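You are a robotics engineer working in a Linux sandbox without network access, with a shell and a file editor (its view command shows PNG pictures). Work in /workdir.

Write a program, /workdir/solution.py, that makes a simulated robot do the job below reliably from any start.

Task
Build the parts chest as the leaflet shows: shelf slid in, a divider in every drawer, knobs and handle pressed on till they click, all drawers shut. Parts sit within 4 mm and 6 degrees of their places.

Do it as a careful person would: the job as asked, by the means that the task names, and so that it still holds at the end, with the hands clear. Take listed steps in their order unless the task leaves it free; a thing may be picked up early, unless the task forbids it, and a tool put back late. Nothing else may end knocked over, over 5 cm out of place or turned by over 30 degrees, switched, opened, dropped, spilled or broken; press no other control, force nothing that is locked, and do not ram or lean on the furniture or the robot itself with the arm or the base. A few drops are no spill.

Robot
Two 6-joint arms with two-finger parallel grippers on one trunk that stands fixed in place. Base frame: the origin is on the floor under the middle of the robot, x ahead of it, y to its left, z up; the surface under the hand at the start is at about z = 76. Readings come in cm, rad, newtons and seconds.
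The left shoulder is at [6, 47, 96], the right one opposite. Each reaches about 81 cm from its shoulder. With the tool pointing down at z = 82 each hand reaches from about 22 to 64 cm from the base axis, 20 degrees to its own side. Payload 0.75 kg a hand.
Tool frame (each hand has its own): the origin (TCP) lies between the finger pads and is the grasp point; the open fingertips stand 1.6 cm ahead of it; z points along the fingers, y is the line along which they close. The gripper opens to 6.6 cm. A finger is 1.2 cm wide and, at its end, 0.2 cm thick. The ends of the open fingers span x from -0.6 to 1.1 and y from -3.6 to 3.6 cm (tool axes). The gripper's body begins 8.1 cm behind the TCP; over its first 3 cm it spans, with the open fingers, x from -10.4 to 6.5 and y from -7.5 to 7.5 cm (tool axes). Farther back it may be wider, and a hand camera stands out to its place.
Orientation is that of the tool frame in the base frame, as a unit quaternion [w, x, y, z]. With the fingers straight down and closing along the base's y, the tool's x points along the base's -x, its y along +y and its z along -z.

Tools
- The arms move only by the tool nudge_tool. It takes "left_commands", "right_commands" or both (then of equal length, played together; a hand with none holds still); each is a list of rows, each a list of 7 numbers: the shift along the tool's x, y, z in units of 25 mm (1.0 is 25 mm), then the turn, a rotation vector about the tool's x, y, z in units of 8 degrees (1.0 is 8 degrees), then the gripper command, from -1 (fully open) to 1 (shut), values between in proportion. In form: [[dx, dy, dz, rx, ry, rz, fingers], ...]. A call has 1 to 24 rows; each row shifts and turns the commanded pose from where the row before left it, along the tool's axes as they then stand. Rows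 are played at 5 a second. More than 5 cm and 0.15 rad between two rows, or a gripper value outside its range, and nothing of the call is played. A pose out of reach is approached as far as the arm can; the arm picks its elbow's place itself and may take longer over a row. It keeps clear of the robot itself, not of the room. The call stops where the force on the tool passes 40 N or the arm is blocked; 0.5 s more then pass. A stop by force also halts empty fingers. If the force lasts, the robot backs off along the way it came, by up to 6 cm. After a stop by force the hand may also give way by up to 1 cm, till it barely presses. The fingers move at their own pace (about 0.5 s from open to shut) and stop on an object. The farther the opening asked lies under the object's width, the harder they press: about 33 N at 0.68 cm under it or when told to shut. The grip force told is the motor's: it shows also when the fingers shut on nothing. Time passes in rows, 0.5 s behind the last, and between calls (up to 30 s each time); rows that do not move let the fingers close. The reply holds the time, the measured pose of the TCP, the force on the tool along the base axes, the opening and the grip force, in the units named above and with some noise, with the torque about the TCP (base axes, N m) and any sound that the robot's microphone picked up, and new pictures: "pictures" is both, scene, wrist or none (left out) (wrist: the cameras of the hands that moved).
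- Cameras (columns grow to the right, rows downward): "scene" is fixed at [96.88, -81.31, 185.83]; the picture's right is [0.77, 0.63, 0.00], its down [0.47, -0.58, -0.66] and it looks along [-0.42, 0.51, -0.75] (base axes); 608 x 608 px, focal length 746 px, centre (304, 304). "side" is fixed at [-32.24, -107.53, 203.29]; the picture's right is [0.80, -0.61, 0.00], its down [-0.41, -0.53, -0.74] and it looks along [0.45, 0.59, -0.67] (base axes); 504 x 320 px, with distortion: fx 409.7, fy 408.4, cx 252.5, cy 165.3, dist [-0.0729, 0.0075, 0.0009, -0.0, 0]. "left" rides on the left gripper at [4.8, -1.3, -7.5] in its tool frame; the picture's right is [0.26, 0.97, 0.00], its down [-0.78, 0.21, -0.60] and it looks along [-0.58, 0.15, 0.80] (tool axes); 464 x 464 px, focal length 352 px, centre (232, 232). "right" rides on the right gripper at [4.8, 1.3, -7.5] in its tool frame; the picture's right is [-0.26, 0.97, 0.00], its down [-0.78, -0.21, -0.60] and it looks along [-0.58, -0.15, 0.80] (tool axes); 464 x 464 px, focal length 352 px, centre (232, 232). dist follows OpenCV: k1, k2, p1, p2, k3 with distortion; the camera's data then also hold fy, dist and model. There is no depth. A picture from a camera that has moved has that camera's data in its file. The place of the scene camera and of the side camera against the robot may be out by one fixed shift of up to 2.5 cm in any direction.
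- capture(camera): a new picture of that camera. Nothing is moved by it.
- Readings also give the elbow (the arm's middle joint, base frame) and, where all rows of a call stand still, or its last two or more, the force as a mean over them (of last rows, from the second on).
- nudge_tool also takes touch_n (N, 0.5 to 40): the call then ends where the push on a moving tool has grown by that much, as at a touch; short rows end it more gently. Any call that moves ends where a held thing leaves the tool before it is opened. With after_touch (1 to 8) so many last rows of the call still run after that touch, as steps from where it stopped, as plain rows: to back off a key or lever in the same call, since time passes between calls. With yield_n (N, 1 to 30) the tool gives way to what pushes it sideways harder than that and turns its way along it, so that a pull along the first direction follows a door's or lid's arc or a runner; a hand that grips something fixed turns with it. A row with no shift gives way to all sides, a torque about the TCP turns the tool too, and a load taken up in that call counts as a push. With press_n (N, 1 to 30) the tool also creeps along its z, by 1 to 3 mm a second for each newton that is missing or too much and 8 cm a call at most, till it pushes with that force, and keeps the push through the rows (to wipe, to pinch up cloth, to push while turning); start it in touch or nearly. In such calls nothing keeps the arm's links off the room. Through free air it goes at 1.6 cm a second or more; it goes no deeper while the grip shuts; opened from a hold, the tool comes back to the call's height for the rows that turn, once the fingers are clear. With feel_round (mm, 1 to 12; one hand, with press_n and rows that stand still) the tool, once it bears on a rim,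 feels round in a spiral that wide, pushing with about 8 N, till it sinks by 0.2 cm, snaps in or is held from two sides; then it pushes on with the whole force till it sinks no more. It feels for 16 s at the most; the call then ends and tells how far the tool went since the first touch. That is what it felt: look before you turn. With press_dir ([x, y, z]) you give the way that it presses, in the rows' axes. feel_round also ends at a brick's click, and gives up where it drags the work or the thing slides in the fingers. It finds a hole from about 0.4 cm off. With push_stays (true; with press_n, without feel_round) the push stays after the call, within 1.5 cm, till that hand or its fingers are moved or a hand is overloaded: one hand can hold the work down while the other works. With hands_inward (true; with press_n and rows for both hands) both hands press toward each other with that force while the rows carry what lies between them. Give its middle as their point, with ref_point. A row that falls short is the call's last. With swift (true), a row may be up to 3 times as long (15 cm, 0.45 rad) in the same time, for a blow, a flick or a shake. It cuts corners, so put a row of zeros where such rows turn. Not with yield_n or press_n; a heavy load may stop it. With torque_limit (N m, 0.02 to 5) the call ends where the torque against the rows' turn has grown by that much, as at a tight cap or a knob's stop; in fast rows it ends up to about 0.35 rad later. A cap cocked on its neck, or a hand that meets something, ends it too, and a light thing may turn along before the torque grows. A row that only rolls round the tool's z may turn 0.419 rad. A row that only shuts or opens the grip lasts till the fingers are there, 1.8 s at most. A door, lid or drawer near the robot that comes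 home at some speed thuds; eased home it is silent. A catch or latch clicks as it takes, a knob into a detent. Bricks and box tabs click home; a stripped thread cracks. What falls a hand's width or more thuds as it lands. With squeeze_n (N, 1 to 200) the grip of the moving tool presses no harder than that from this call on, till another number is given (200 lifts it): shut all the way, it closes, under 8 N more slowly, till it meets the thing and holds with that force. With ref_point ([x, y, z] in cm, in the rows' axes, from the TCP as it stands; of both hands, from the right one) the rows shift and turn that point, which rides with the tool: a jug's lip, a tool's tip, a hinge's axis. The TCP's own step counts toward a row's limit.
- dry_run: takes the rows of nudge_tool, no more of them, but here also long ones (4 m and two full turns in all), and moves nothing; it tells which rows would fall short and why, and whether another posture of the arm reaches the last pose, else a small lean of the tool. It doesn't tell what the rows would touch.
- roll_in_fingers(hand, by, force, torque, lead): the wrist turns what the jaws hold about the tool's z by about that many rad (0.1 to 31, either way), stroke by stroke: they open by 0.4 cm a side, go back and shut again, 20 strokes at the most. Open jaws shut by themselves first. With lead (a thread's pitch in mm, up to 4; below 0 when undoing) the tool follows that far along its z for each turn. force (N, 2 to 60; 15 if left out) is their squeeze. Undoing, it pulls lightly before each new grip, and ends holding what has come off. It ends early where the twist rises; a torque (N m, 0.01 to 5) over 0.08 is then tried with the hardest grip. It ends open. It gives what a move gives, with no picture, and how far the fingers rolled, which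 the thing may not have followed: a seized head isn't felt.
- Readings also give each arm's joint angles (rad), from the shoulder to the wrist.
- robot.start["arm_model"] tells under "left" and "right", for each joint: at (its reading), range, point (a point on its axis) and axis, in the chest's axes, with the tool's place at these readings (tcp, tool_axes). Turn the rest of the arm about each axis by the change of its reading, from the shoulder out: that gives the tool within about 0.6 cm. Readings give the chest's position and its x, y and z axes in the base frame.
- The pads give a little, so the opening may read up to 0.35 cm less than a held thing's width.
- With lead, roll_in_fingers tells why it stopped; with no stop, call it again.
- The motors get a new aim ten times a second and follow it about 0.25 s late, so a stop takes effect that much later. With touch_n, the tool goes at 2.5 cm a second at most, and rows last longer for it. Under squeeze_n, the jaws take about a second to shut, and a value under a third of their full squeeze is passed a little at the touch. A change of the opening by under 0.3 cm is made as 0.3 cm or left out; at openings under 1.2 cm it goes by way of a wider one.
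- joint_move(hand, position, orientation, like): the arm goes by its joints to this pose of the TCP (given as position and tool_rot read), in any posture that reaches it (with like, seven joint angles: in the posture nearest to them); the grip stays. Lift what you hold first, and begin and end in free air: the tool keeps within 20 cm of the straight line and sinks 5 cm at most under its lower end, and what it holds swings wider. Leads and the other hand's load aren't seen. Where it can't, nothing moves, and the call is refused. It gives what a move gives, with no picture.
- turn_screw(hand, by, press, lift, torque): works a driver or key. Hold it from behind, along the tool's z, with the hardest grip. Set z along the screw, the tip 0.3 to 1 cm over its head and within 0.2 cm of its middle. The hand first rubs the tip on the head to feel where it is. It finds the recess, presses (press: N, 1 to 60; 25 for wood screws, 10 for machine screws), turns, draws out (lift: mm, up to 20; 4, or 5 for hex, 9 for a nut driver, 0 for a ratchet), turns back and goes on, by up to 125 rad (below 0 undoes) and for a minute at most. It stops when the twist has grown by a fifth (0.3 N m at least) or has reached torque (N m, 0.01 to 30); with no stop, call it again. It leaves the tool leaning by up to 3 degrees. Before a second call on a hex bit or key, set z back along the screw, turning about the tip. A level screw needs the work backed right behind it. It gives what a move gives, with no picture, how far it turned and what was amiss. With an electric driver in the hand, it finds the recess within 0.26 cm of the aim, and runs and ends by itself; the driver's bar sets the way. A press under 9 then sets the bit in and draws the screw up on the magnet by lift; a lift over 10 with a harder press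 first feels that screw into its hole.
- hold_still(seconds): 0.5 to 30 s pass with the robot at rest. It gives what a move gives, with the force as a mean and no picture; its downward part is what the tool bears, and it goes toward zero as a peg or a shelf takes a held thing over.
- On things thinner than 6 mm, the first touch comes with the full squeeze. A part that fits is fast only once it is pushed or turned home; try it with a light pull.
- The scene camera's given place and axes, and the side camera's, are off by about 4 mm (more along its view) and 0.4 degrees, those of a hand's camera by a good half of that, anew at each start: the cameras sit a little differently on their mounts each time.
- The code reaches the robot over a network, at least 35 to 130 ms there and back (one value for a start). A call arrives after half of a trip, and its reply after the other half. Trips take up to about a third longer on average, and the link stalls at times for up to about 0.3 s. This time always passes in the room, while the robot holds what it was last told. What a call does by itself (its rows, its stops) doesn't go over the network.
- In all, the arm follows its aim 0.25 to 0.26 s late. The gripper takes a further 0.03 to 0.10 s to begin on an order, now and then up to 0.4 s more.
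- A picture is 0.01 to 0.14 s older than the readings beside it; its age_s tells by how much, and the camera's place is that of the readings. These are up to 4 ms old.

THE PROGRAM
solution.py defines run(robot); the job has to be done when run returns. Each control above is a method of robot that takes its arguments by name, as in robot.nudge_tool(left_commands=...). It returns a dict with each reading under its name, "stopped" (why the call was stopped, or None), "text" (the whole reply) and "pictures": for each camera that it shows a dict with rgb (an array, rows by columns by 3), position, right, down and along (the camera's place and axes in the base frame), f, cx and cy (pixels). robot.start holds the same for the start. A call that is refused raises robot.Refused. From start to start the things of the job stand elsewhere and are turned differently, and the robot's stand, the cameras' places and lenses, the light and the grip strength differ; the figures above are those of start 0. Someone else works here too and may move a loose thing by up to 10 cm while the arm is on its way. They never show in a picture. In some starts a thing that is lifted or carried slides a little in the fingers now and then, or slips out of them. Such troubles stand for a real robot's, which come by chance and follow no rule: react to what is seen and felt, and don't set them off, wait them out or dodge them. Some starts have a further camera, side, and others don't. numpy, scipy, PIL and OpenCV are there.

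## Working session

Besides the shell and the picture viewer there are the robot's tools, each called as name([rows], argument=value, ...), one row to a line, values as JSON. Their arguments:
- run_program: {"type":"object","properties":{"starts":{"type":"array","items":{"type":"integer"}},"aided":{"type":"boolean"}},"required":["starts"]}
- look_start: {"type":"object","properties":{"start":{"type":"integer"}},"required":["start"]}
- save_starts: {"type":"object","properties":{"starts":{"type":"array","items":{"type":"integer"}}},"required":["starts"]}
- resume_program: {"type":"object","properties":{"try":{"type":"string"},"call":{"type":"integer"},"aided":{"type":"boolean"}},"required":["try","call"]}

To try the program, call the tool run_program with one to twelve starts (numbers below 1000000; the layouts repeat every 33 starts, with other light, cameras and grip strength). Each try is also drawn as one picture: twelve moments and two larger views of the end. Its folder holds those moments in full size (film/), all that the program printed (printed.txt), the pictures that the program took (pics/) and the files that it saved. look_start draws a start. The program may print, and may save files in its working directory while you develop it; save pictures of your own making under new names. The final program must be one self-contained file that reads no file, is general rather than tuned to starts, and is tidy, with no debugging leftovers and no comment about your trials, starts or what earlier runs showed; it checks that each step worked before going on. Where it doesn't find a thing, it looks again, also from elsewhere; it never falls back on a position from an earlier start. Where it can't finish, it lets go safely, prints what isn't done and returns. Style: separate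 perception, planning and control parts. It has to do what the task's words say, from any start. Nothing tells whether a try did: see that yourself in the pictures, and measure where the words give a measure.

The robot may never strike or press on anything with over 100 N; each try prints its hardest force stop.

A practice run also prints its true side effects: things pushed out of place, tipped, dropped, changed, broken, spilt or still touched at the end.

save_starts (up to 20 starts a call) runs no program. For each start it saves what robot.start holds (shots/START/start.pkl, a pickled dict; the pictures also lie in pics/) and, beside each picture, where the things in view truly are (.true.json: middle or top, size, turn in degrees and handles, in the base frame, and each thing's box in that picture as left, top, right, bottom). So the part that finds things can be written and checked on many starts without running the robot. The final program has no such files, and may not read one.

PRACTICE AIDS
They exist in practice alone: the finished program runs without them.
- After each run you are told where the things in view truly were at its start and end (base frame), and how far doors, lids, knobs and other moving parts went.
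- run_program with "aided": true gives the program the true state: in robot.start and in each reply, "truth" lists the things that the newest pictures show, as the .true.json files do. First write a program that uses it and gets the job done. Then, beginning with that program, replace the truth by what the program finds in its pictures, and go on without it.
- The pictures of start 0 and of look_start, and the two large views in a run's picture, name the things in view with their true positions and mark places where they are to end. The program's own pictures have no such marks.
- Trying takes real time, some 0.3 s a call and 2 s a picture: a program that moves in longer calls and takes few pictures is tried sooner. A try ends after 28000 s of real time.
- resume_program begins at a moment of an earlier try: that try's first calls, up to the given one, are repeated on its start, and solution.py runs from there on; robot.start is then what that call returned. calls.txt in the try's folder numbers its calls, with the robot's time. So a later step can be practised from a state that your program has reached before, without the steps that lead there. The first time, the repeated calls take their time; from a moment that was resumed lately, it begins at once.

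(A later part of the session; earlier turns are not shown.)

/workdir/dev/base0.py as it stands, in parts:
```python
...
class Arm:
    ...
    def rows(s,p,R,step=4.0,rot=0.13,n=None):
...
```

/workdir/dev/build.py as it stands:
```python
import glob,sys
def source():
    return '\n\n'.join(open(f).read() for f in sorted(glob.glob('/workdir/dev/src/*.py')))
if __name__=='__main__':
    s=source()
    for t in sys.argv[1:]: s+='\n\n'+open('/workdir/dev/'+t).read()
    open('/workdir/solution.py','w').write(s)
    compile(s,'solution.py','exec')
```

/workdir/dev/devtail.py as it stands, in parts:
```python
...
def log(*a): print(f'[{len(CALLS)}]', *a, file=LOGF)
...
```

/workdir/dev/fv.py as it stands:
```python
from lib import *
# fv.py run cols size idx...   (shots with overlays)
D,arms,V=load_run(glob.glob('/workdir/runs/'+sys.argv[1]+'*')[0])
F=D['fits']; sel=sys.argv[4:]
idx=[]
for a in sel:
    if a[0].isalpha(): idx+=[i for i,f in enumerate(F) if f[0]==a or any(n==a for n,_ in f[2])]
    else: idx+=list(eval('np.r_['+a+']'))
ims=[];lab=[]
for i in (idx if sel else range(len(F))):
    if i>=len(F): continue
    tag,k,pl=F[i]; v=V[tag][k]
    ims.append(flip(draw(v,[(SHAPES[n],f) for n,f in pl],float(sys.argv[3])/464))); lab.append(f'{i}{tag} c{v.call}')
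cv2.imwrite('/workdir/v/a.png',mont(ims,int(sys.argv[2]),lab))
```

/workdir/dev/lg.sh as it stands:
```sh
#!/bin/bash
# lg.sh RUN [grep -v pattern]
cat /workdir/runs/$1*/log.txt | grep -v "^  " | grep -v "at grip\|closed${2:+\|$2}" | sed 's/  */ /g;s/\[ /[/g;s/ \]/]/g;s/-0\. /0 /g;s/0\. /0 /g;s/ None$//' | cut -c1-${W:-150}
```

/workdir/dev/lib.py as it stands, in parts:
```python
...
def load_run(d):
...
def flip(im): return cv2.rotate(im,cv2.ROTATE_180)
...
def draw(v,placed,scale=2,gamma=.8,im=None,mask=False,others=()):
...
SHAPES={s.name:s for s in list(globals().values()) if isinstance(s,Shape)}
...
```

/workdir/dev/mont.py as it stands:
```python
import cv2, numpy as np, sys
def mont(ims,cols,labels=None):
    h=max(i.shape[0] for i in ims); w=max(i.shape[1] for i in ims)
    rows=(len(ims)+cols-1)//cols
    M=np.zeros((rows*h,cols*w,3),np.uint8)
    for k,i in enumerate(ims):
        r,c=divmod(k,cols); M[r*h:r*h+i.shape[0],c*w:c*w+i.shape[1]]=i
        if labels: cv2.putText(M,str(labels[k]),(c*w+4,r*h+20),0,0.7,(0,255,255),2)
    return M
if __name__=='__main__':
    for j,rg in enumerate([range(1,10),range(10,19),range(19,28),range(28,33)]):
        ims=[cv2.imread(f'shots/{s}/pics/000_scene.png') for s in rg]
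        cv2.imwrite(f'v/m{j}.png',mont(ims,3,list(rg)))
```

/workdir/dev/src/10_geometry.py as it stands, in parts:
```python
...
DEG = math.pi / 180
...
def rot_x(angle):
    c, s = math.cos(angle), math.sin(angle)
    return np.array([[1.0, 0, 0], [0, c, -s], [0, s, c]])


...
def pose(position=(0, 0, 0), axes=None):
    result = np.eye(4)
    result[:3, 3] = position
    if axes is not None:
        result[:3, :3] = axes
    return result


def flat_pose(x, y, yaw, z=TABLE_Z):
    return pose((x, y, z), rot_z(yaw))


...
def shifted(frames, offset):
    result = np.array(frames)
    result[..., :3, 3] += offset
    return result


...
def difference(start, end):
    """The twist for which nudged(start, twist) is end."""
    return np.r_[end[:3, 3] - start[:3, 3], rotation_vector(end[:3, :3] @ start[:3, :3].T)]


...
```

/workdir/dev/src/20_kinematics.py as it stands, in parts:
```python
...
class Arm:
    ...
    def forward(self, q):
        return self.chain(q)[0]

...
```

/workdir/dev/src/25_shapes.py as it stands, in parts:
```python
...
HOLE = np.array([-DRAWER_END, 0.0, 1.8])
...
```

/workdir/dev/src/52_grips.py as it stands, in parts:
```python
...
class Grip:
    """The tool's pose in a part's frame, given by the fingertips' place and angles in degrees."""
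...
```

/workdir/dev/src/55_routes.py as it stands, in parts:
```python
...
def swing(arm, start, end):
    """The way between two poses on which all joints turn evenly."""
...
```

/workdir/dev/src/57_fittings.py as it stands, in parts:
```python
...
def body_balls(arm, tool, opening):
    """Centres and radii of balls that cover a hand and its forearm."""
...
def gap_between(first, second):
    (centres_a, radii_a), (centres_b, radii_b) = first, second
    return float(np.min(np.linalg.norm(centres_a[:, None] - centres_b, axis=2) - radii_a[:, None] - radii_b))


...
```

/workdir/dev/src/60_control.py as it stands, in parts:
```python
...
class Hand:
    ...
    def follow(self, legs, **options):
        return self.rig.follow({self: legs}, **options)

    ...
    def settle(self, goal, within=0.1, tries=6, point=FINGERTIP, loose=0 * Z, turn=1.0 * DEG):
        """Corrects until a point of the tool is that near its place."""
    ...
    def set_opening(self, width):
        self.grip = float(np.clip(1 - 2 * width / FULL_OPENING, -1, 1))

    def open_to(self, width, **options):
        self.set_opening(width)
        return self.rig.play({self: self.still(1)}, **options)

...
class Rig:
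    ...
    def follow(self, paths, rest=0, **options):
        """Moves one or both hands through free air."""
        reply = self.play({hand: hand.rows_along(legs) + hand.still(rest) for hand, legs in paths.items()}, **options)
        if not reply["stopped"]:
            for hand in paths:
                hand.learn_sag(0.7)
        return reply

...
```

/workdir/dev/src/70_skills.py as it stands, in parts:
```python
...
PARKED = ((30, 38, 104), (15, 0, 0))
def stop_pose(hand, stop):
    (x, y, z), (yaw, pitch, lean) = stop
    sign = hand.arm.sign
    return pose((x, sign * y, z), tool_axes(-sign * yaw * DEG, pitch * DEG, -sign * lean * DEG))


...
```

```bash
cd /workdir/dev; ./lg.sh 014
```

```text
[20] calibration (0.07576751130410095, 3415)
[22] ===== fit_shelf
[22] TAKE shelf right [-2.7 -2.78 0.48] 0 25 0
[23] measure shelf [67.1 -37.54 77.7 19.11 0.46] [-0.15 0.03 0.08 0.25 1.12 -0.08] 0.89 34
[32] hold shelf [-0.07 -0.01 -0.05 -0.23 -0.63 -0.11] 0.81 16 0.09
[33] WATCH [-14.52 20.22 15.16] 6.267165067321944
[35] hold shelf [0.03 0.02 0.01 0.17 0.82 0.11] 0.87 15 0.09
[35] measure case [60.34 -9.08 75.9 2.98 0.] [0.11 -0.3 0.01 0 0 -0.16] 0.93 85
[35] watched [0.13 0 0.09 0.08 0.24 0.21] 0.94 39
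[38] steer [-0.05 0.03 0.01 0.1 0.09 0.12]
[39] hold shelf [-0.01 0 -0.01 0.02 0.19 0.03] 0.87 15 0.09
[39] measure case [60.38 -9.09 75.93 3.77 0.] [0.04 -0.01 0.02 0 0 0.79] 0.93 82
[39] watched [0.16 -0.05 0.14 -0.2 -0.01 0.13] 0.95 40
[41] steer [-0.03 0.03 -0.06 -0.06 0.15 0.09]
[42] entered right p [49.49 -12.46 83.73] aim [49.67 -12.7 83.23] F [-6.9 -4.4 0.5] open 0.09 32.4
[43] hold shelf [-0.01 0 -0.02 0.01 0.29 0.06] 0.87 15 0.09
[43] measure case [60.42 -9.11 75.91 3.55 0.] [0.04 -0.02 -0.01 0 0 -0.22] 0.92 82
[43] watched [0.11 0.02 0.17 -0.24 0.19 0.07] 0.93 45
[43] SEATING [-8.14 0.18 0.34 0.08 0.62 0.77] -7.699999999999999
[45] slid right p [54.93 -12.12 83.66] aim [54.87 -12.49 82.8] F [-0.2 2.3 3.] open 0.09 33.0
[46] hold shelf [-0.05 -0.02 0.04 -0.42 -1.63 0.02] 0.88 16 0.09
[46] measure case [60.41 -9.16 75.91 3.52 0.] [-0.02 -0.05 0 0 0 -0.02] 0.97 92
[46] watched [0.13 0 0.01 0.22 0.49 0.33] 0.97 37
[46] SEATING [-2.64 0.18 0.19 0.24 -1.6 0.32] -2.7221182612359973
[53] push right p [53.81 -9.34 82.35] aim [53.96 -9.67 81.8] F [-7.3 -5.6 1.4] open 0.0 25.3
[53] [1.03 0.2 -0.65 -0.05 0.39 0.07]
[54] push right p [54.77 -9.46 82.38] aim [54.87 -9.74 81.81] F [-6.9 -6.9 2.7] open 0.0 25.7
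[54] [0.24 0.02 -0.1 0.07 0.14 -0.23]
[55] push right p [54.99 -9.4 82.39] aim [55.13 -9.69 81.82] F [-8.5 -6.8 2.] open 0.0 25.2
[55] [0.05 0.08 0.01 0.03 0.29 -0.36]
[59] measure case [60.22 -8.89 75.91 3.95 0.] [-0.18 0.28 0 0 0 0.43] 0.96 78
[59] HOME [-0.01 0.01 0.11 0 0 -0.29] 0.8979176878929138 48
[59] cpu 0.6441367959999997
[59] ===== fit_divider
[59] TAKE drawer left [2.6 0 1.4] 180 42 0.0
[61] measure drawer [46.19 11.51 76.02 -151.48 0.] [-0.05 0.03 0.02 0 0 0.27] 0.88 73
[70] hold drawer [-0.11 0.04 -0.06 -0.19 -0.26 -0.48] 0.84 69 5.1
[70] PUT drawer [50.25 -10 76. 120 0.]
[71] hold drawer [0.19 -0.11 0.07 -0.02 -0.05 0.29] 0.86 69 5.1
[75] TAKE divider right [0 0 2.1] -90 15 0.0
[76] measure divider [53.86 -44.87 76.78 93.11 0.] [0.08 0.36 -0.02 0 0 -0.27] 0.97 30
[82] hold divider [0.01 -0.06 -0.03 -0.71 -0.16 0.05] 0.99 17 0.09
[84] WATCH [22.25 -0.8 17.71] 4.389777358330977
[86] hold divider [-0.01 -0.04 0.01 0.6 0.1 0.35] 0.91 17 0.09
[86] measure drawer [50.17 -10.09 76.05 119.65 0.] [-0.07 0.03 0.05 0 0 -0.21] 0.9 68
[86] watched [-0.1 -0.02 0.24 -0.25 -0.14 -0.05] 1.0 26
[92] steer [-0.01 -0.02 -0.09 -0.04 0.03 -0.09]
[93] hold divider [-0.02 0.02 -0.02 -0.08 0.16 -0.42] 1.0 17 0.09
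[93] measure drawer [50.12 -10.02 76.1 119.38 0.] [0.08 0.01 0.04 0 0 -0.27] 1.0 51
[93] watched [-0.1 -0.04 0.24 0.01 -0.23 0.07] 1.0 26
[95] steer [-0.03 -0.04 0.08 -0.13 0.05 -0.1]
[96] down right p [49.76 -9.75 82.5] aim [49.53 -9.81 81.72] F [-0.5 0.6 1.7] open 0.09 32.7
[96] SEATING [0 0.03 2.7 -0.17 -0.03 0.01] 2.58
[97] hold divider [0.01 -0.14 -0.01 -1.31 -0.16 0.5] 0.89 15 0.09
[97] measure drawer [50.11 -10 76.18 119.72 0.] [0.02 0 0.08 0 0 0.34] 1.0 49
[97] watched [-0.14 0.02 0.25 -0.03 0.05 -0.1] 0.96 26
[97] SEATING [-0.07 -0.03 2.58 -1.48 0.11 0.01] 2.58
[98] down right p [49.61 -9.7 80.95] aim [49.69 -9.87 80.45] F [-7.6 -5.6 1.4] open 0.09 32.9
[98] SEATING [0.06 0.17 1.07 0.19 0 -0.03] 1.2
[99] hold divider [-0.02 -0.02 -0.04 -0.2 0.3 -0.04] 0.76 15 0.09
[99] measure drawer [49.88 -10.08 76.21 119.71 0.] [0.04 0.24 0.03 0 0 -0.01] 0.99 51
[99] watched [-0.05 0.09 0.13 -0.05 -0.13 -0.07] 0.94 26
[99] SEATING [0.09 -0.03 0.87 -0.03 0.05 -0.06] 1.2
[100] down right p [49.64 -9.63 80.16] aim [49.58 -10 79.4] F [-2. -1.4 2.7] open 0.09 33.1
[100] SEATING [0.15 -0.08 0.08 -0.01 -0.05 0.22] 0.0
[101] hold divider [0.01 -0.03 -0.01 -0.55 -0.19 -0.24] 0.98 7 0.09
[101] measure drawer [49.89 -10.04 76.22 119.84 0.] [0.03 -0.03 0.02 0 0 0.13] 0.99 50
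[101] watched [-0.06 0.1 0.13 0.06 -0.13 -0.02] 0.97 16
[101] SEATING [0.1 -0.07 0.03 -0.44 -0.26 -0.11] 0.0
[105] measure drawer [49.71 -10.22 76.09 119.31 0.] [-0.06 0.24 -0.14 0 0 -0.53] 0.83 55
[105] TAKE drawer left [2.6 0 1.4] 180 42 0.0
[107] measure drawer [49.97 -10.16 76.03 119.94 0.] [-0.08 -0.25 -0.06 0 0 0.63] 0.86 73
[112] hold drawer [-0.04 -0.09 0.05 0.08 -0.13 0.34] 0.84 69 5.1
[112] PUT drawer [56.25 40 76. 120 0.]
[114] hold drawer [0.27 0.04 -0.24 -0.31 -4.73 0.19] 0.66 65 5.1
[118] cpu 1.4055510660000001
[118] ===== fit_knob
[118] MEET 2.5741177377608864 [39. 8. 79.5 90 0.] [0 0 0 0 0 0.]
[118] TAKE knob right [-0.59 0 -0.28] 0 40 0.0
[119] measure knob [54.26 -50.2 76.86 32.21 0.] [-0.23 0.09 0.06 0 0 -0.55] 1.0 32
[125] hold knob [0.01 0.02 0.18 0.15 -3.32 0.08] 0.97 29 1.53
[127] TAKE drawer left [2.3 0 1.4] 0 0 0.0
[128] measure drawer [43.93 23.41 76.09 17.73 0.] [0 -0.04 0.09 0 0 -0.07] 0.74 53
[136] hold drawer [-0.08 0.01 -0.04 0.26 1.12 0.72] 0.59 52 5.1
[138] hold drawer [-0.04 0.03 -0.02 0.52 0.33 -0.] 0.61 52 5.1
[140] hold knob [-0.04 0 0.02 0.02 -0.39 -0.01] 0.95 29 1.53
[140] measure drawer [39.08 8.21 79.26 90.09 0.2] [-0.15 0 -0.24 -0.27 0.14 0.18] 0.81 37
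[146] steer [-0.16 0.03 -0.16 0.17 0.44 -0.23]
[147] hold knob [0 0 0 0.05 -0.04 0.04] 0.94 29 1.53
[147] measure drawer [39.14 8.18 79.24 90.11 0.85] [0.04 -0.01 -0.01 -0.66 -0.03 -0.06] 0.87 31
[153] steer [0.1 -0.03 0.07 0.03 -0.05 -0.17]
[155] F0 right p [39.26 2.11 82.02] aim [38.95 2.36 81.49] F [-4.7 -5.4 0.4] open 1.53 32.9
[155] left p [39.19 10.92 82.61] aim [38.91 10.91 82.14] F [-2. 2.9 0.1] open 5.1 33.0
[155] SEATING [-0.77 -0.1 -0.13 0.25 0.12 -0.25] [0.13 -0.17 -0.25 -0.91 -0.06 0.11] []
[156] hold knob [0 0 0 -0.04 -0.18 -0.09] 0.93 29 1.53
[156] measure drawer [39.21 8.13 79.22 90.47 0.71] [0.02 -0.04 -0.02 0.19 0.03 0.36] 0.72 32
[156] SEATING [-0.76 -0.02 -0.11 0.01 -0.11 -0.69]
[157] F5 right p [39.13 2.09 82.] aim [39.01 1.63 81.68] F [-1.9 -1.5 0.1] open 1.53 33.2 stopped in row 2 (left hand): the arm was blocked (arm near 
[157] left p [39.16 10.95 82.6] aim [38.96 11.09 82.37] F [-1. 1.4 -0.8] open 5.1 32.4 stopped in row 2 (left hand): the arm was blocked (arm near the
[157] SEATING [-0.84 0.08 -0.12 0.25 0.16 -0.56] [0.18 -0.18 -0.28 -0.62 -0.13 0.47] ['stops so far: 1', 'stopped in row 2 (left hand): the arm was bl
[158] F10 right p [39.17 2.06 81.97] aim [39.05 1.6 81.65] F [0.5 1.3 -0.7] open 1.53 33.3 stopped in row 2 (left hand): the arm was blocked (arm near
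[158] left p [39.22 10.88 82.59] aim [39.02 11.02 82.36] F [1.6 -1.1 0.1] open 5.1 32.8 stopped in row 2 (left hand): the arm was blocked (arm near th
[158] SEATING [-0.8 0.11 -0.16 0.11 0.14 -0.42] [0.1 -0.25 -0.29 -0.79 0.04 0.54] ['stops so far: 2', 'stopped in row 2 (left hand): the arm was block
[159] F16 right p [39.02 2.14 81.96] aim [38.05 2.69 82.15] F [-0.9 -1. -0.5] open 1.53 33.4 None left hand out of reach, approached as far as the arm
[159] left p [39.2 10.9 82.58] aim [38.26 9.7 82.71] F [-0.9 1.4 -0.2] open 5.1 33.1 None left hand out of reach, approached as far as the arm can=row
[159] SEATING [-0.75 0.24 -0.16 0.14 0.25 -0.33] [0.13 -0.22 -0.29 -0.73 -0.02 0.54] ['stops so far: 2']
[160] hold knob [-0.01 0 0.01 -0.06 -0.16 -0.14] 0.93 29 1.53
[160] measure drawer [39.11 8.18 79.2 89.93 0.59] [0.05 0.11 -0.01 0.14 -0.07 -0.61] 0.67 31
[160] SEATING [-0.76 0.12 -0.12 -0.05 0.13 0.17]
[161] F22 right p [38.97 2.27 82.01] aim [38.85 1.81 81.69] F [2.2 1.8 0.7] open 1.53 32.9 stopped in row 2 (left hand): the arm was blocked (arm near
[161] left p [39.21 10.92 82.58] aim [39.01 11.06 82.36] F [1.3 -2.3 -0.8] open 5.1 32.8 stopped in row 2 (left hand): the arm was blocked (arm near t
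[161] SEATING [-0.68 0.13 -0.08 -0.12 -0.09 0.35] [0.2 -0.12 -0.3 -0.62 -0.14 -0.18] ['stops so far: 3', 'stopped in row 2 (left hand): the arm was bl
[162] F28 right p [38.96 2.27 82.01] aim [38.84 1.81 81.69] F [2. 1.2 -0.1] open 1.53 32.6 stopped in row 2 (left hand): the arm was blocked (arm near
[162] left p [39.21 10.92 82.57] aim [39.01 11.05 82.35] F [2. -1.5 -0.3] open 5.1 32.3 stopped in row 2 (left hand): the arm was blocked (arm near th
[162] SEATING [-0.68 0.16 -0.07 -0.1 -0.1 0.18] [0.19 -0.13 -0.31 -0.64 -0.12 -0.01] ['stops so far: 4', 'stopped in row 2 (left hand): the arm was bl
[163] F0 right p [43.17 -2.59 80.35] aim [42.86 -3.48 79.32] F [0.4 0.4 2.] open 1.53 33.2 None stops so far=4
[163] left p [42.51 16.96 81.66] aim [42.06 17.44 80.97] F [0.9 0 1.4] open 5.1 33.3 None stops so far=4
[163] SEATING [-11.81 0.47 1.02 -0.61 9.1 -7.23] [6.59 -3.58 -1.48 -0.09 -5.9 3.97] ['stops so far: 4']
[164] hold knob [0.01 0 -0.04 -0.09 1.02 0.07] 0.97 29 1.53
[164] measure drawer [42.65 14.7 77.91 94.49 6.22] [-0.03 -0.12 -0.02 0.34 -0.07 0.48] 0.92 30
[164] SEATING [-11.89 0.73 1.16 -1.06 10.44 -7.7]
[169] PUT drawer [42.25 18. 76. 30 0.]
[170] hold drawer [0.11 0.05 0.31 0.11 0.24 -0.12] 0.56 52 5.1
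[174] cpu 1.4127446490000004
[174] ===== fit_drawer
[174] TAKE case right [0 -4. 10.19] 60 35 0.0
[176] measure case [60.2 -8.9 75.9 3.51 0.] [-0.01 -0.01 -0.01 0 0 -0.44] 0.76 61
[184] hold case [0.41 0.26 0.05 1.15 -0.79 -3.58] 0.78 44 1.29
[184] PUT case [54.25 -6. 76. -45. 0.]
[185] hold case [-0.12 -0.4 -0.27 -1.09 1.33 -3.13] 0.66 40 1.26
[189] TAKE drawer left [-2.6 0 1.4] 0 25 0.0
[191] measure drawer [42.5 17.87 76.03 29.49 0.] [0.01 -0.03 0.03 0 0 -0.45] 0.99 73
[197] hold drawer [0.02 0.06 -0.06 0.02 0.57 0.43] 0.91 73 5.1
[198] WATCH [-19.72 -26.45 14.94] 4.255926818285128
[200] hold drawer [-0.01 -0.02 0.2 -0.63 -2.56 0.11] 0.95 73 5.1
[200] measure case [54.58 -5.8 75.9 -46.38 0.] [0.14 0.18 -0.1 0 0 -1.49] 0.98 85
[200] watched [-0.23 -0.06 -0.04 0.45 -0.57 -0.13] 0.96 41
[204] steer [0.01 -0.03 0.03 0.01 0.07 -0.14]
[205] hold drawer [-0.02 -0.01 0 -0.06 0.07 0.] 0.94 73 5.1
[205] measure case [54.61 -5.79 75.85 -45.99 0.] [0.01 0.03 -0.05 0 0 0.4] 0.98 74
[205] watched [-0.21 -0.03 -0.11 0.56 -0.3 -0.14] 1.0 40
[211] steer [-0.04 0.02 -0.08 0.12 0.01 -0.]
[212] entered left p [43.36 -2.35 80.51] aim [43.53 -2.11 79.96] F [-8.3 10.8 1.3] open 5.1 33.1 None stops so far=4
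[213] hold drawer [0.02 0 -0.01 0.05 -0.02 -0.02] 0.93 73 5.1
[213] measure case [54.74 -6.14 75.94 -43.75 0.] [0.34 -0.15 0.09 0 0 2.23] 0.96 56
[213] watched [-0.22 -0.02 -0.07 0.38 -0.45 -0.05] 0.99 51
[213] SEATING [-8.34 0.29 0.04 -0.18 0.13 -2.51] -7.699999999999999
[215] slid left p [47.09 -6.59 80.43] aim [47.33 -6.51 81.05] F [9.5 -15.1 -3.1] open 5.1 33.4 None stops so far=4
[216] hold drawer [0.01 0 0.01 0 -0.23 -0.22] 0.94 73 5.1
[216] measure case [54.83 -6.01 76.03 -43.77 0.] [-0.02 0.16 0.08 0 0 -0.02] 0.32 41
[216] watched [-0.19 0 -0.08 0.14 -0.1 0.43] 0.91 32
[216] SEATING [-2.67 -0.21 -0.11 -0.11 -0.08 0.19] -2.8735844494060254
[222] push left p [45.43 -4.87 80.49] aim [45.64 -4.6 79.89] F [-7.7 10.2 2.6] open 0.0 23.0 None stops so far=4
[222] [0.92 -0.18 -0.61 0.16 0.15 0.05]
[223] push left p [46.07 -5.39 80.54] aim [46.26 -5.13 79.92] F [-8.5 10.6 1.6] open 0.0 23.3 None stops so far=4
[223] [0.22 -0.11 -0.17 0.35 0.23 0.19]
[224] push left p [46.59 -5.42 80.51] aim [46.77 -5.18 79.91] F [-5.2 7.9 2.8] open 0.0 22.8 None stops so far=4
[224] [-0.08 0.23 0.08 -0.19 0 -0.23]
[228] measure case [55.49 -6.3 76.21 -35.14 0.] [0.67 0.25 0.18 0 0 8.63] 0.47 78
[228] HOME [0.16 -0.02 -0.05 0 0 -0.11] 0.5111499428749084 35
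[228] cpu 1.1040510480000005
```

```bash
cd /workdir/dev; python3 - <<'E'
from lib import *
D,arms,V=load_run('/workdir/runs/014_start11')
for i in (156,158): print([l for l in D['calls'][i][2]['text'].splitlines() if not l.startswith(('left_','right_','chest','clock'))])
print([(i,t,V[t][k].call) for i,(t,k,p) in enumerate(D['fits']) if 84<V[t][k].call<116])
E
python3 fv.py 014 3 520 25,26,41,42,45,47
```

```text
["left joints allow a turn about the tool's z of: [5.411, -0.524]", "right joints allow a turn about the tool's z of: [4.189, -1.745]", 'stops so far: 1', 'stopped in row 2 (left hand): the arm was blocked (arm near the other arm); the commanded pose is now the measured one']
['left hand out of reach, approached as far as the arm can: row 1 (row 1: the arm would meet the other arm; short by 0.3 cm and 0.0 rad)', "left joints allow a turn about the tool's z of: [5.411, -0.524]", "right joints allow a turn about the tool's z of: [4.189, 0.0]", 'stops so far: 2']
[(25, 'h', 86), (26, 'm', 86), (27, 'w', 86), (28, 'o', 86), (29, 'h', 93), (30, 'm', 93), (31, 'w', 93), (32, 'o', 93), (33, 'h', 97), (34, 'm', 97), (35, 'w', 97), (36, 'o', 97), (37, 'h', 99), (38, 'm', 99), (39, 'w', 99), (40, 'o', 99), (41, 'h', 101), (42, 'm', 101), (43, 'w', 101), (44, 'o', 101), (45, 'm', 105), (46, 'div', 105), (47, 'm', 107), (48, 'h', 112), (49, 'h', 114)]
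```

View /workdir/v/a.png

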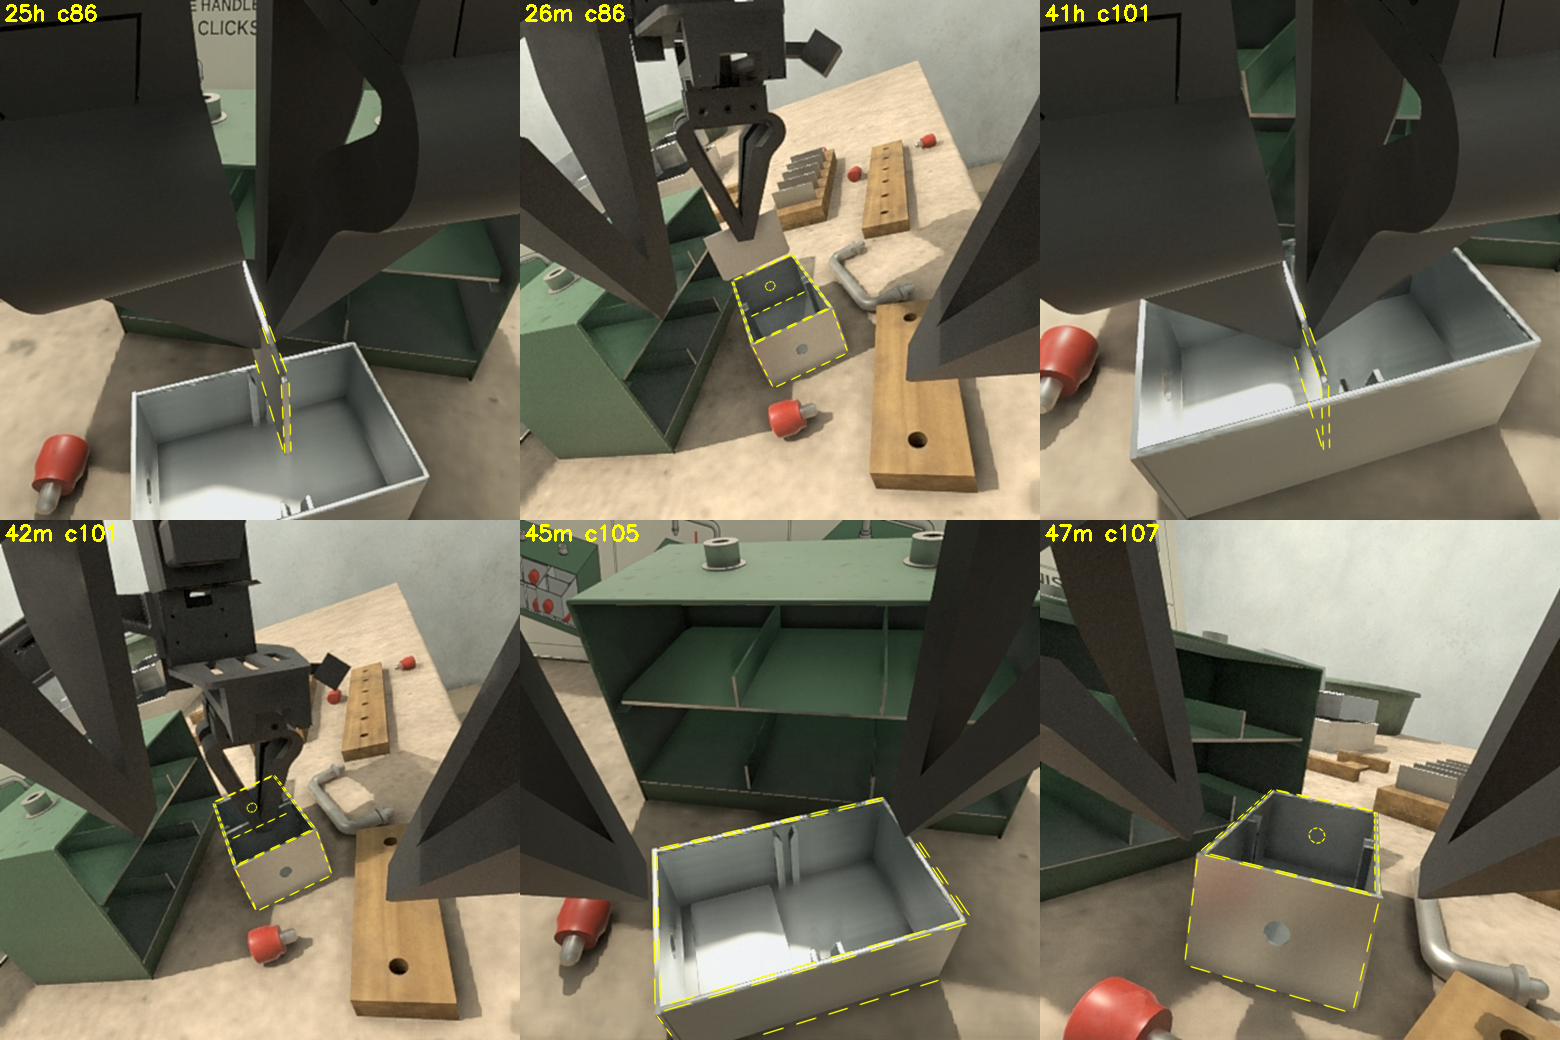

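```bash
cd /workdir/dev; cat > fv.py <<'E'
from lib import *
# fv.py run cols size sel...   sel: index expr | tag | shape | tag@call
D,arms,V=load_run(glob.glob('/workdir/runs/'+sys.argv[1]+'*')[0])
F=D['fits']; sel=sys.argv[4:]
idx=[]
for a in sel:
    if '@' in a:
        t,c=a.split('@'); c=list(eval('np.r_['+c+']')); idx+=[i for i,f in enumerate(F) if (not t or f[0] in t.split(',')) and V[f[0]][f[1]].call in c]
    elif a[0].isalpha(): idx+=[i for i,f in enumerate(F) if f[0]==a or any(n==a for n,_ in f[2])]
    else: idx+=list(eval('np.r_['+a+']'))
ims=[];lab=[]
for i in (idx if sel else range(len(F))):
    if i>=len(F): continue
    tag,k,pl=F[i]; v=V[tag][k]; pl=[(SHAPES[n],f) for n,f in pl]
    ims.append(flip(draw(v,pl,float(sys.argv[3])/464,gamma=.65,others=[p for p in pl if p[0].opaque]))); lab.append(f'{i}{tag} c{v.call}')
cv2.imwrite('/workdir/v/a.png',mont(ims,int(sys.argv[2]),lab))
E
python3 fv.py 014 3 520 w,o@205 w@213 m,o@147 m@156
```

```text
(no output)
```

View /workdir/v/a.png

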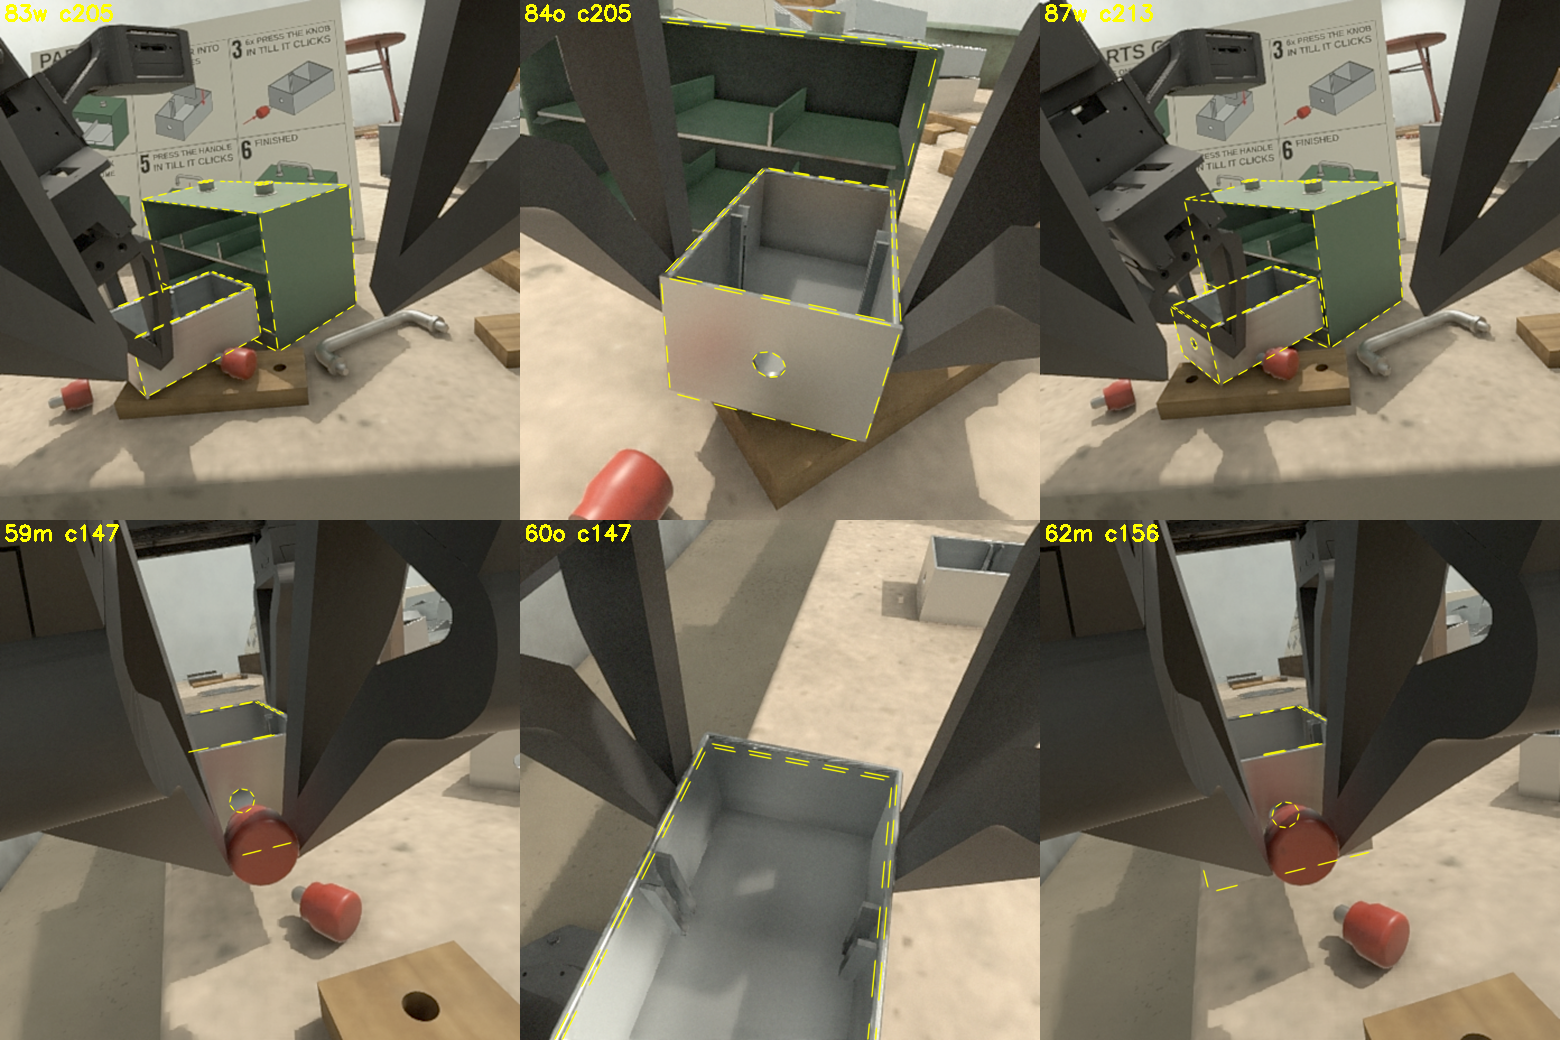

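```bash
cd /workdir/dev
cat > e7.py <<'E'
def experiment(rig):
    L, R = rig.left, rig.right; first = True
    F = flat_pose(38, 6, 90 * DEG, 92)
    R.follow([swing(R.arm, R.tool, stop_pose(R, PARKED))]); R.open_to(1.6)
    for yaw, x, p in ((180, 2.6, 42), (180, 2.6, 25), (0, 2.3, 0), (0, 2.3, -20), (180, 3.0, 55)):
        g = Grip((x, 0, 1.5), yaw, p, 5.1, 6.2); L.set_opening(5.1)
        L.follow([swing(L.arm, L.tool, F @ g.pose)], rest=2); L.settle(F @ g.pose)
        for kp in (20, 40, 50):
            k = Grip((-0.85 + 0.4 * math.sin(kp * DEG), 0, -.4), 0, kp, 1.6, 3); out = []
            for roll in (-60, -40, -20, 0, 20, 40, 60):
                K = F @ pose(HOLE, rot_x(roll * DEG)) @ k.pose
                last = R.arm.forward(R.aim); rows = []
                backs = np.r_[12, 6 - 0.6 * np.arange(23)]
                for b in backs:
                    goal = shifted(K, -F[:3, 0] * b); d = difference(last, goal)
                    rows.append([*map(float, np.r_[last[:3, :3].T @ d[:3] / 2.5, last[:3, :3].T @ d[3:] / (8 * DEG)]), R.grip]); last = goal
                t = rig.robot.dry_run(right_commands=rows)['text']
                if first: log(t[:900]); first = False
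                import re
                m = re.search(r'row (\d+)[^;]*?other arm', t)
                if m:
                    b = backs[int(m.group(1)) - 1]
                    out.append(f"{-b:4.1f}/{gap_between(body_balls(None, L.tool, 5.1), body_balls(None, shifted(K, -F[:3, 0] * b), 1.6)):4.1f}")
                else: out.append('  none   ')
            log(yaw, p, kp, *out, sep=' | ') if 0 else log(yaw, p, kp, ' | '.join(out))
E
python3 build.py devtail.py e7.py
```

```text
(no output)
```

run_program(starts=[11])

```text
start 11: the program ran to its end; ended at 61 s after 124 calls; force stops 0; side effects: none; picture: runs/015_start11/film.png
truly, at the start (base frame, cm): chest case middle [59.9, -9.0, 81.3], turned -87.0 degrees; ribbed shelf middle [66.8, -37.7, 78.3], turned -71.0 degrees; small steel drawer middle [47.4, 35.4, 77.8], turned -87.0 degrees; drawer divider middle [52.6, -29.1, 78.4], turned -87.0 degrees; small steel drawer middle [43.8, 23.4, 77.8], turned -73.0 degrees; drawer divider middle [52.8, -32.3, 78.4], turned -87.0 degrees; small steel drawer middle [45.9, 11.5, 77.8], turned -62.0 degrees; drawer divider middle [53.0, -35.5, 78.4], turned -87.0 degrees; small steel drawer middle [69.3, 30.3, 77.8], turned -118.0 degrees; drawer divider middle [53.2, -38.7, 78.4], turned -87.0 degrees; small steel drawer middle [57.7, 26.5, 77.8], turned -91.0 degrees; drawer divider middle [53.3, -41.9, 78.4], turned -87.0 degrees; small steel drawer middle [58.2, 11.9, 77.8], turned -60.0 degrees; drawer divider middle [53.5, -45.1, 78.4], turned -87.0 degrees; red knob middle [47.6, -2.7, 76.8], turned 94.0 degrees; red knob middle [40.9, 3.9, 76.8], turned -134.0 degrees
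truly, at the end (base frame, cm): chest case middle [59.9, -9.0, 81.3], turned -87.0 degrees; ribbed shelf middle [66.8, -37.7, 78.3], turned -71.0 degrees; small steel drawer middle [47.4, 35.4, 77.8], turned -87.0 degrees; drawer divider middle [52.6, -29.1, 78.4], turned -87.0 degrees; small steel drawer middle [43.8, 23.4, 77.8], turned -73.0 degrees; drawer divider middle [52.8, -32.3, 78.4], turned -87.0 degrees; small steel drawer middle [45.9, 11.5, 77.8], turned -62.0 degrees; drawer divider middle [53.0, -35.5, 78.4], turned -87.0 degrees; small steel drawer middle [69.3, 30.3, 77.8], turned -118.0 degrees; drawer divider middle [53.2, -38.7, 78.4], turned -87.0 degrees; small steel drawer middle [57.7, 26.5, 77.8], turned -91.0 degrees; drawer divider middle [53.3, -41.9, 78.4], turned -87.0 degrees; small steel drawer middle [58.2, 11.9, 77.8], turned -60.0 degrees; drawer divider middle [53.5, -45.1, 78.4], turned -87.0 degrees; red knob middle [47.6, -2.7, 76.8], turned 94.0 degrees; red knob middle [40.9, 3.9, 76.8], turned -134.0 degrees
```

```bash
cd /workdir/dev; cut -c1-600 ../runs/015_start11/log.txt
```

```text
[6] every row is in reach
[12] 180 42 20   none    |   none    |   none    |   none    |   none    |   none    |   none   
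[19] 180 42 40   none    |   none    |   none    |   none    |   none    |   none    |   none   
[26] 180 42 50   none    |   none    |   none    |   none    |   none    |   none    |   none   
[35] 180 25 20   none    |   none    |  6.0/-1.7 |  3.6/-2.3 |   none    |   none    |   none   
[42] 180 25 40   none    |   none    |   none    |   none    |   none    |   none    |   none   
[49] 180 25 50   none    |   none    |   none    |   none    |   none    |   none    |   none   
[61] 0 0 20   none    |   none    |   none    | -2.4/ 0.5 | -0.6/-0.6 |   none    |   none   
[68] 0 0 40   none    |   none    |   none    |  3.0/ 0.4 |  4.8/-0.8 |   none    |   none   
[75] 0 0 50   none    |   none    |   none    |  5.4/ 0.3 |   none    |   none    |   none   
[83] 0 -20 20   none    |   none    |   none    |  3.6/-0.4 |   none    |   none    |   none   
[90] 0 -20 40   none    |   none    |   none    |   none    |   none    |   none    |   none   
[97] 0 -20 50   none    |   none    |   none    |   none    |   none    |   none    |   none   
[110] 180 55 20   none    |   none    |   none    |   none    |   none    |   none    |   none   
[117] 180 55 40   none    |   none    |   none    |   none    |   none    |   none    |   none   
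[124] 180 55 50   none    |   none    |   none    |   none    |   none    |   none    |   none   
```

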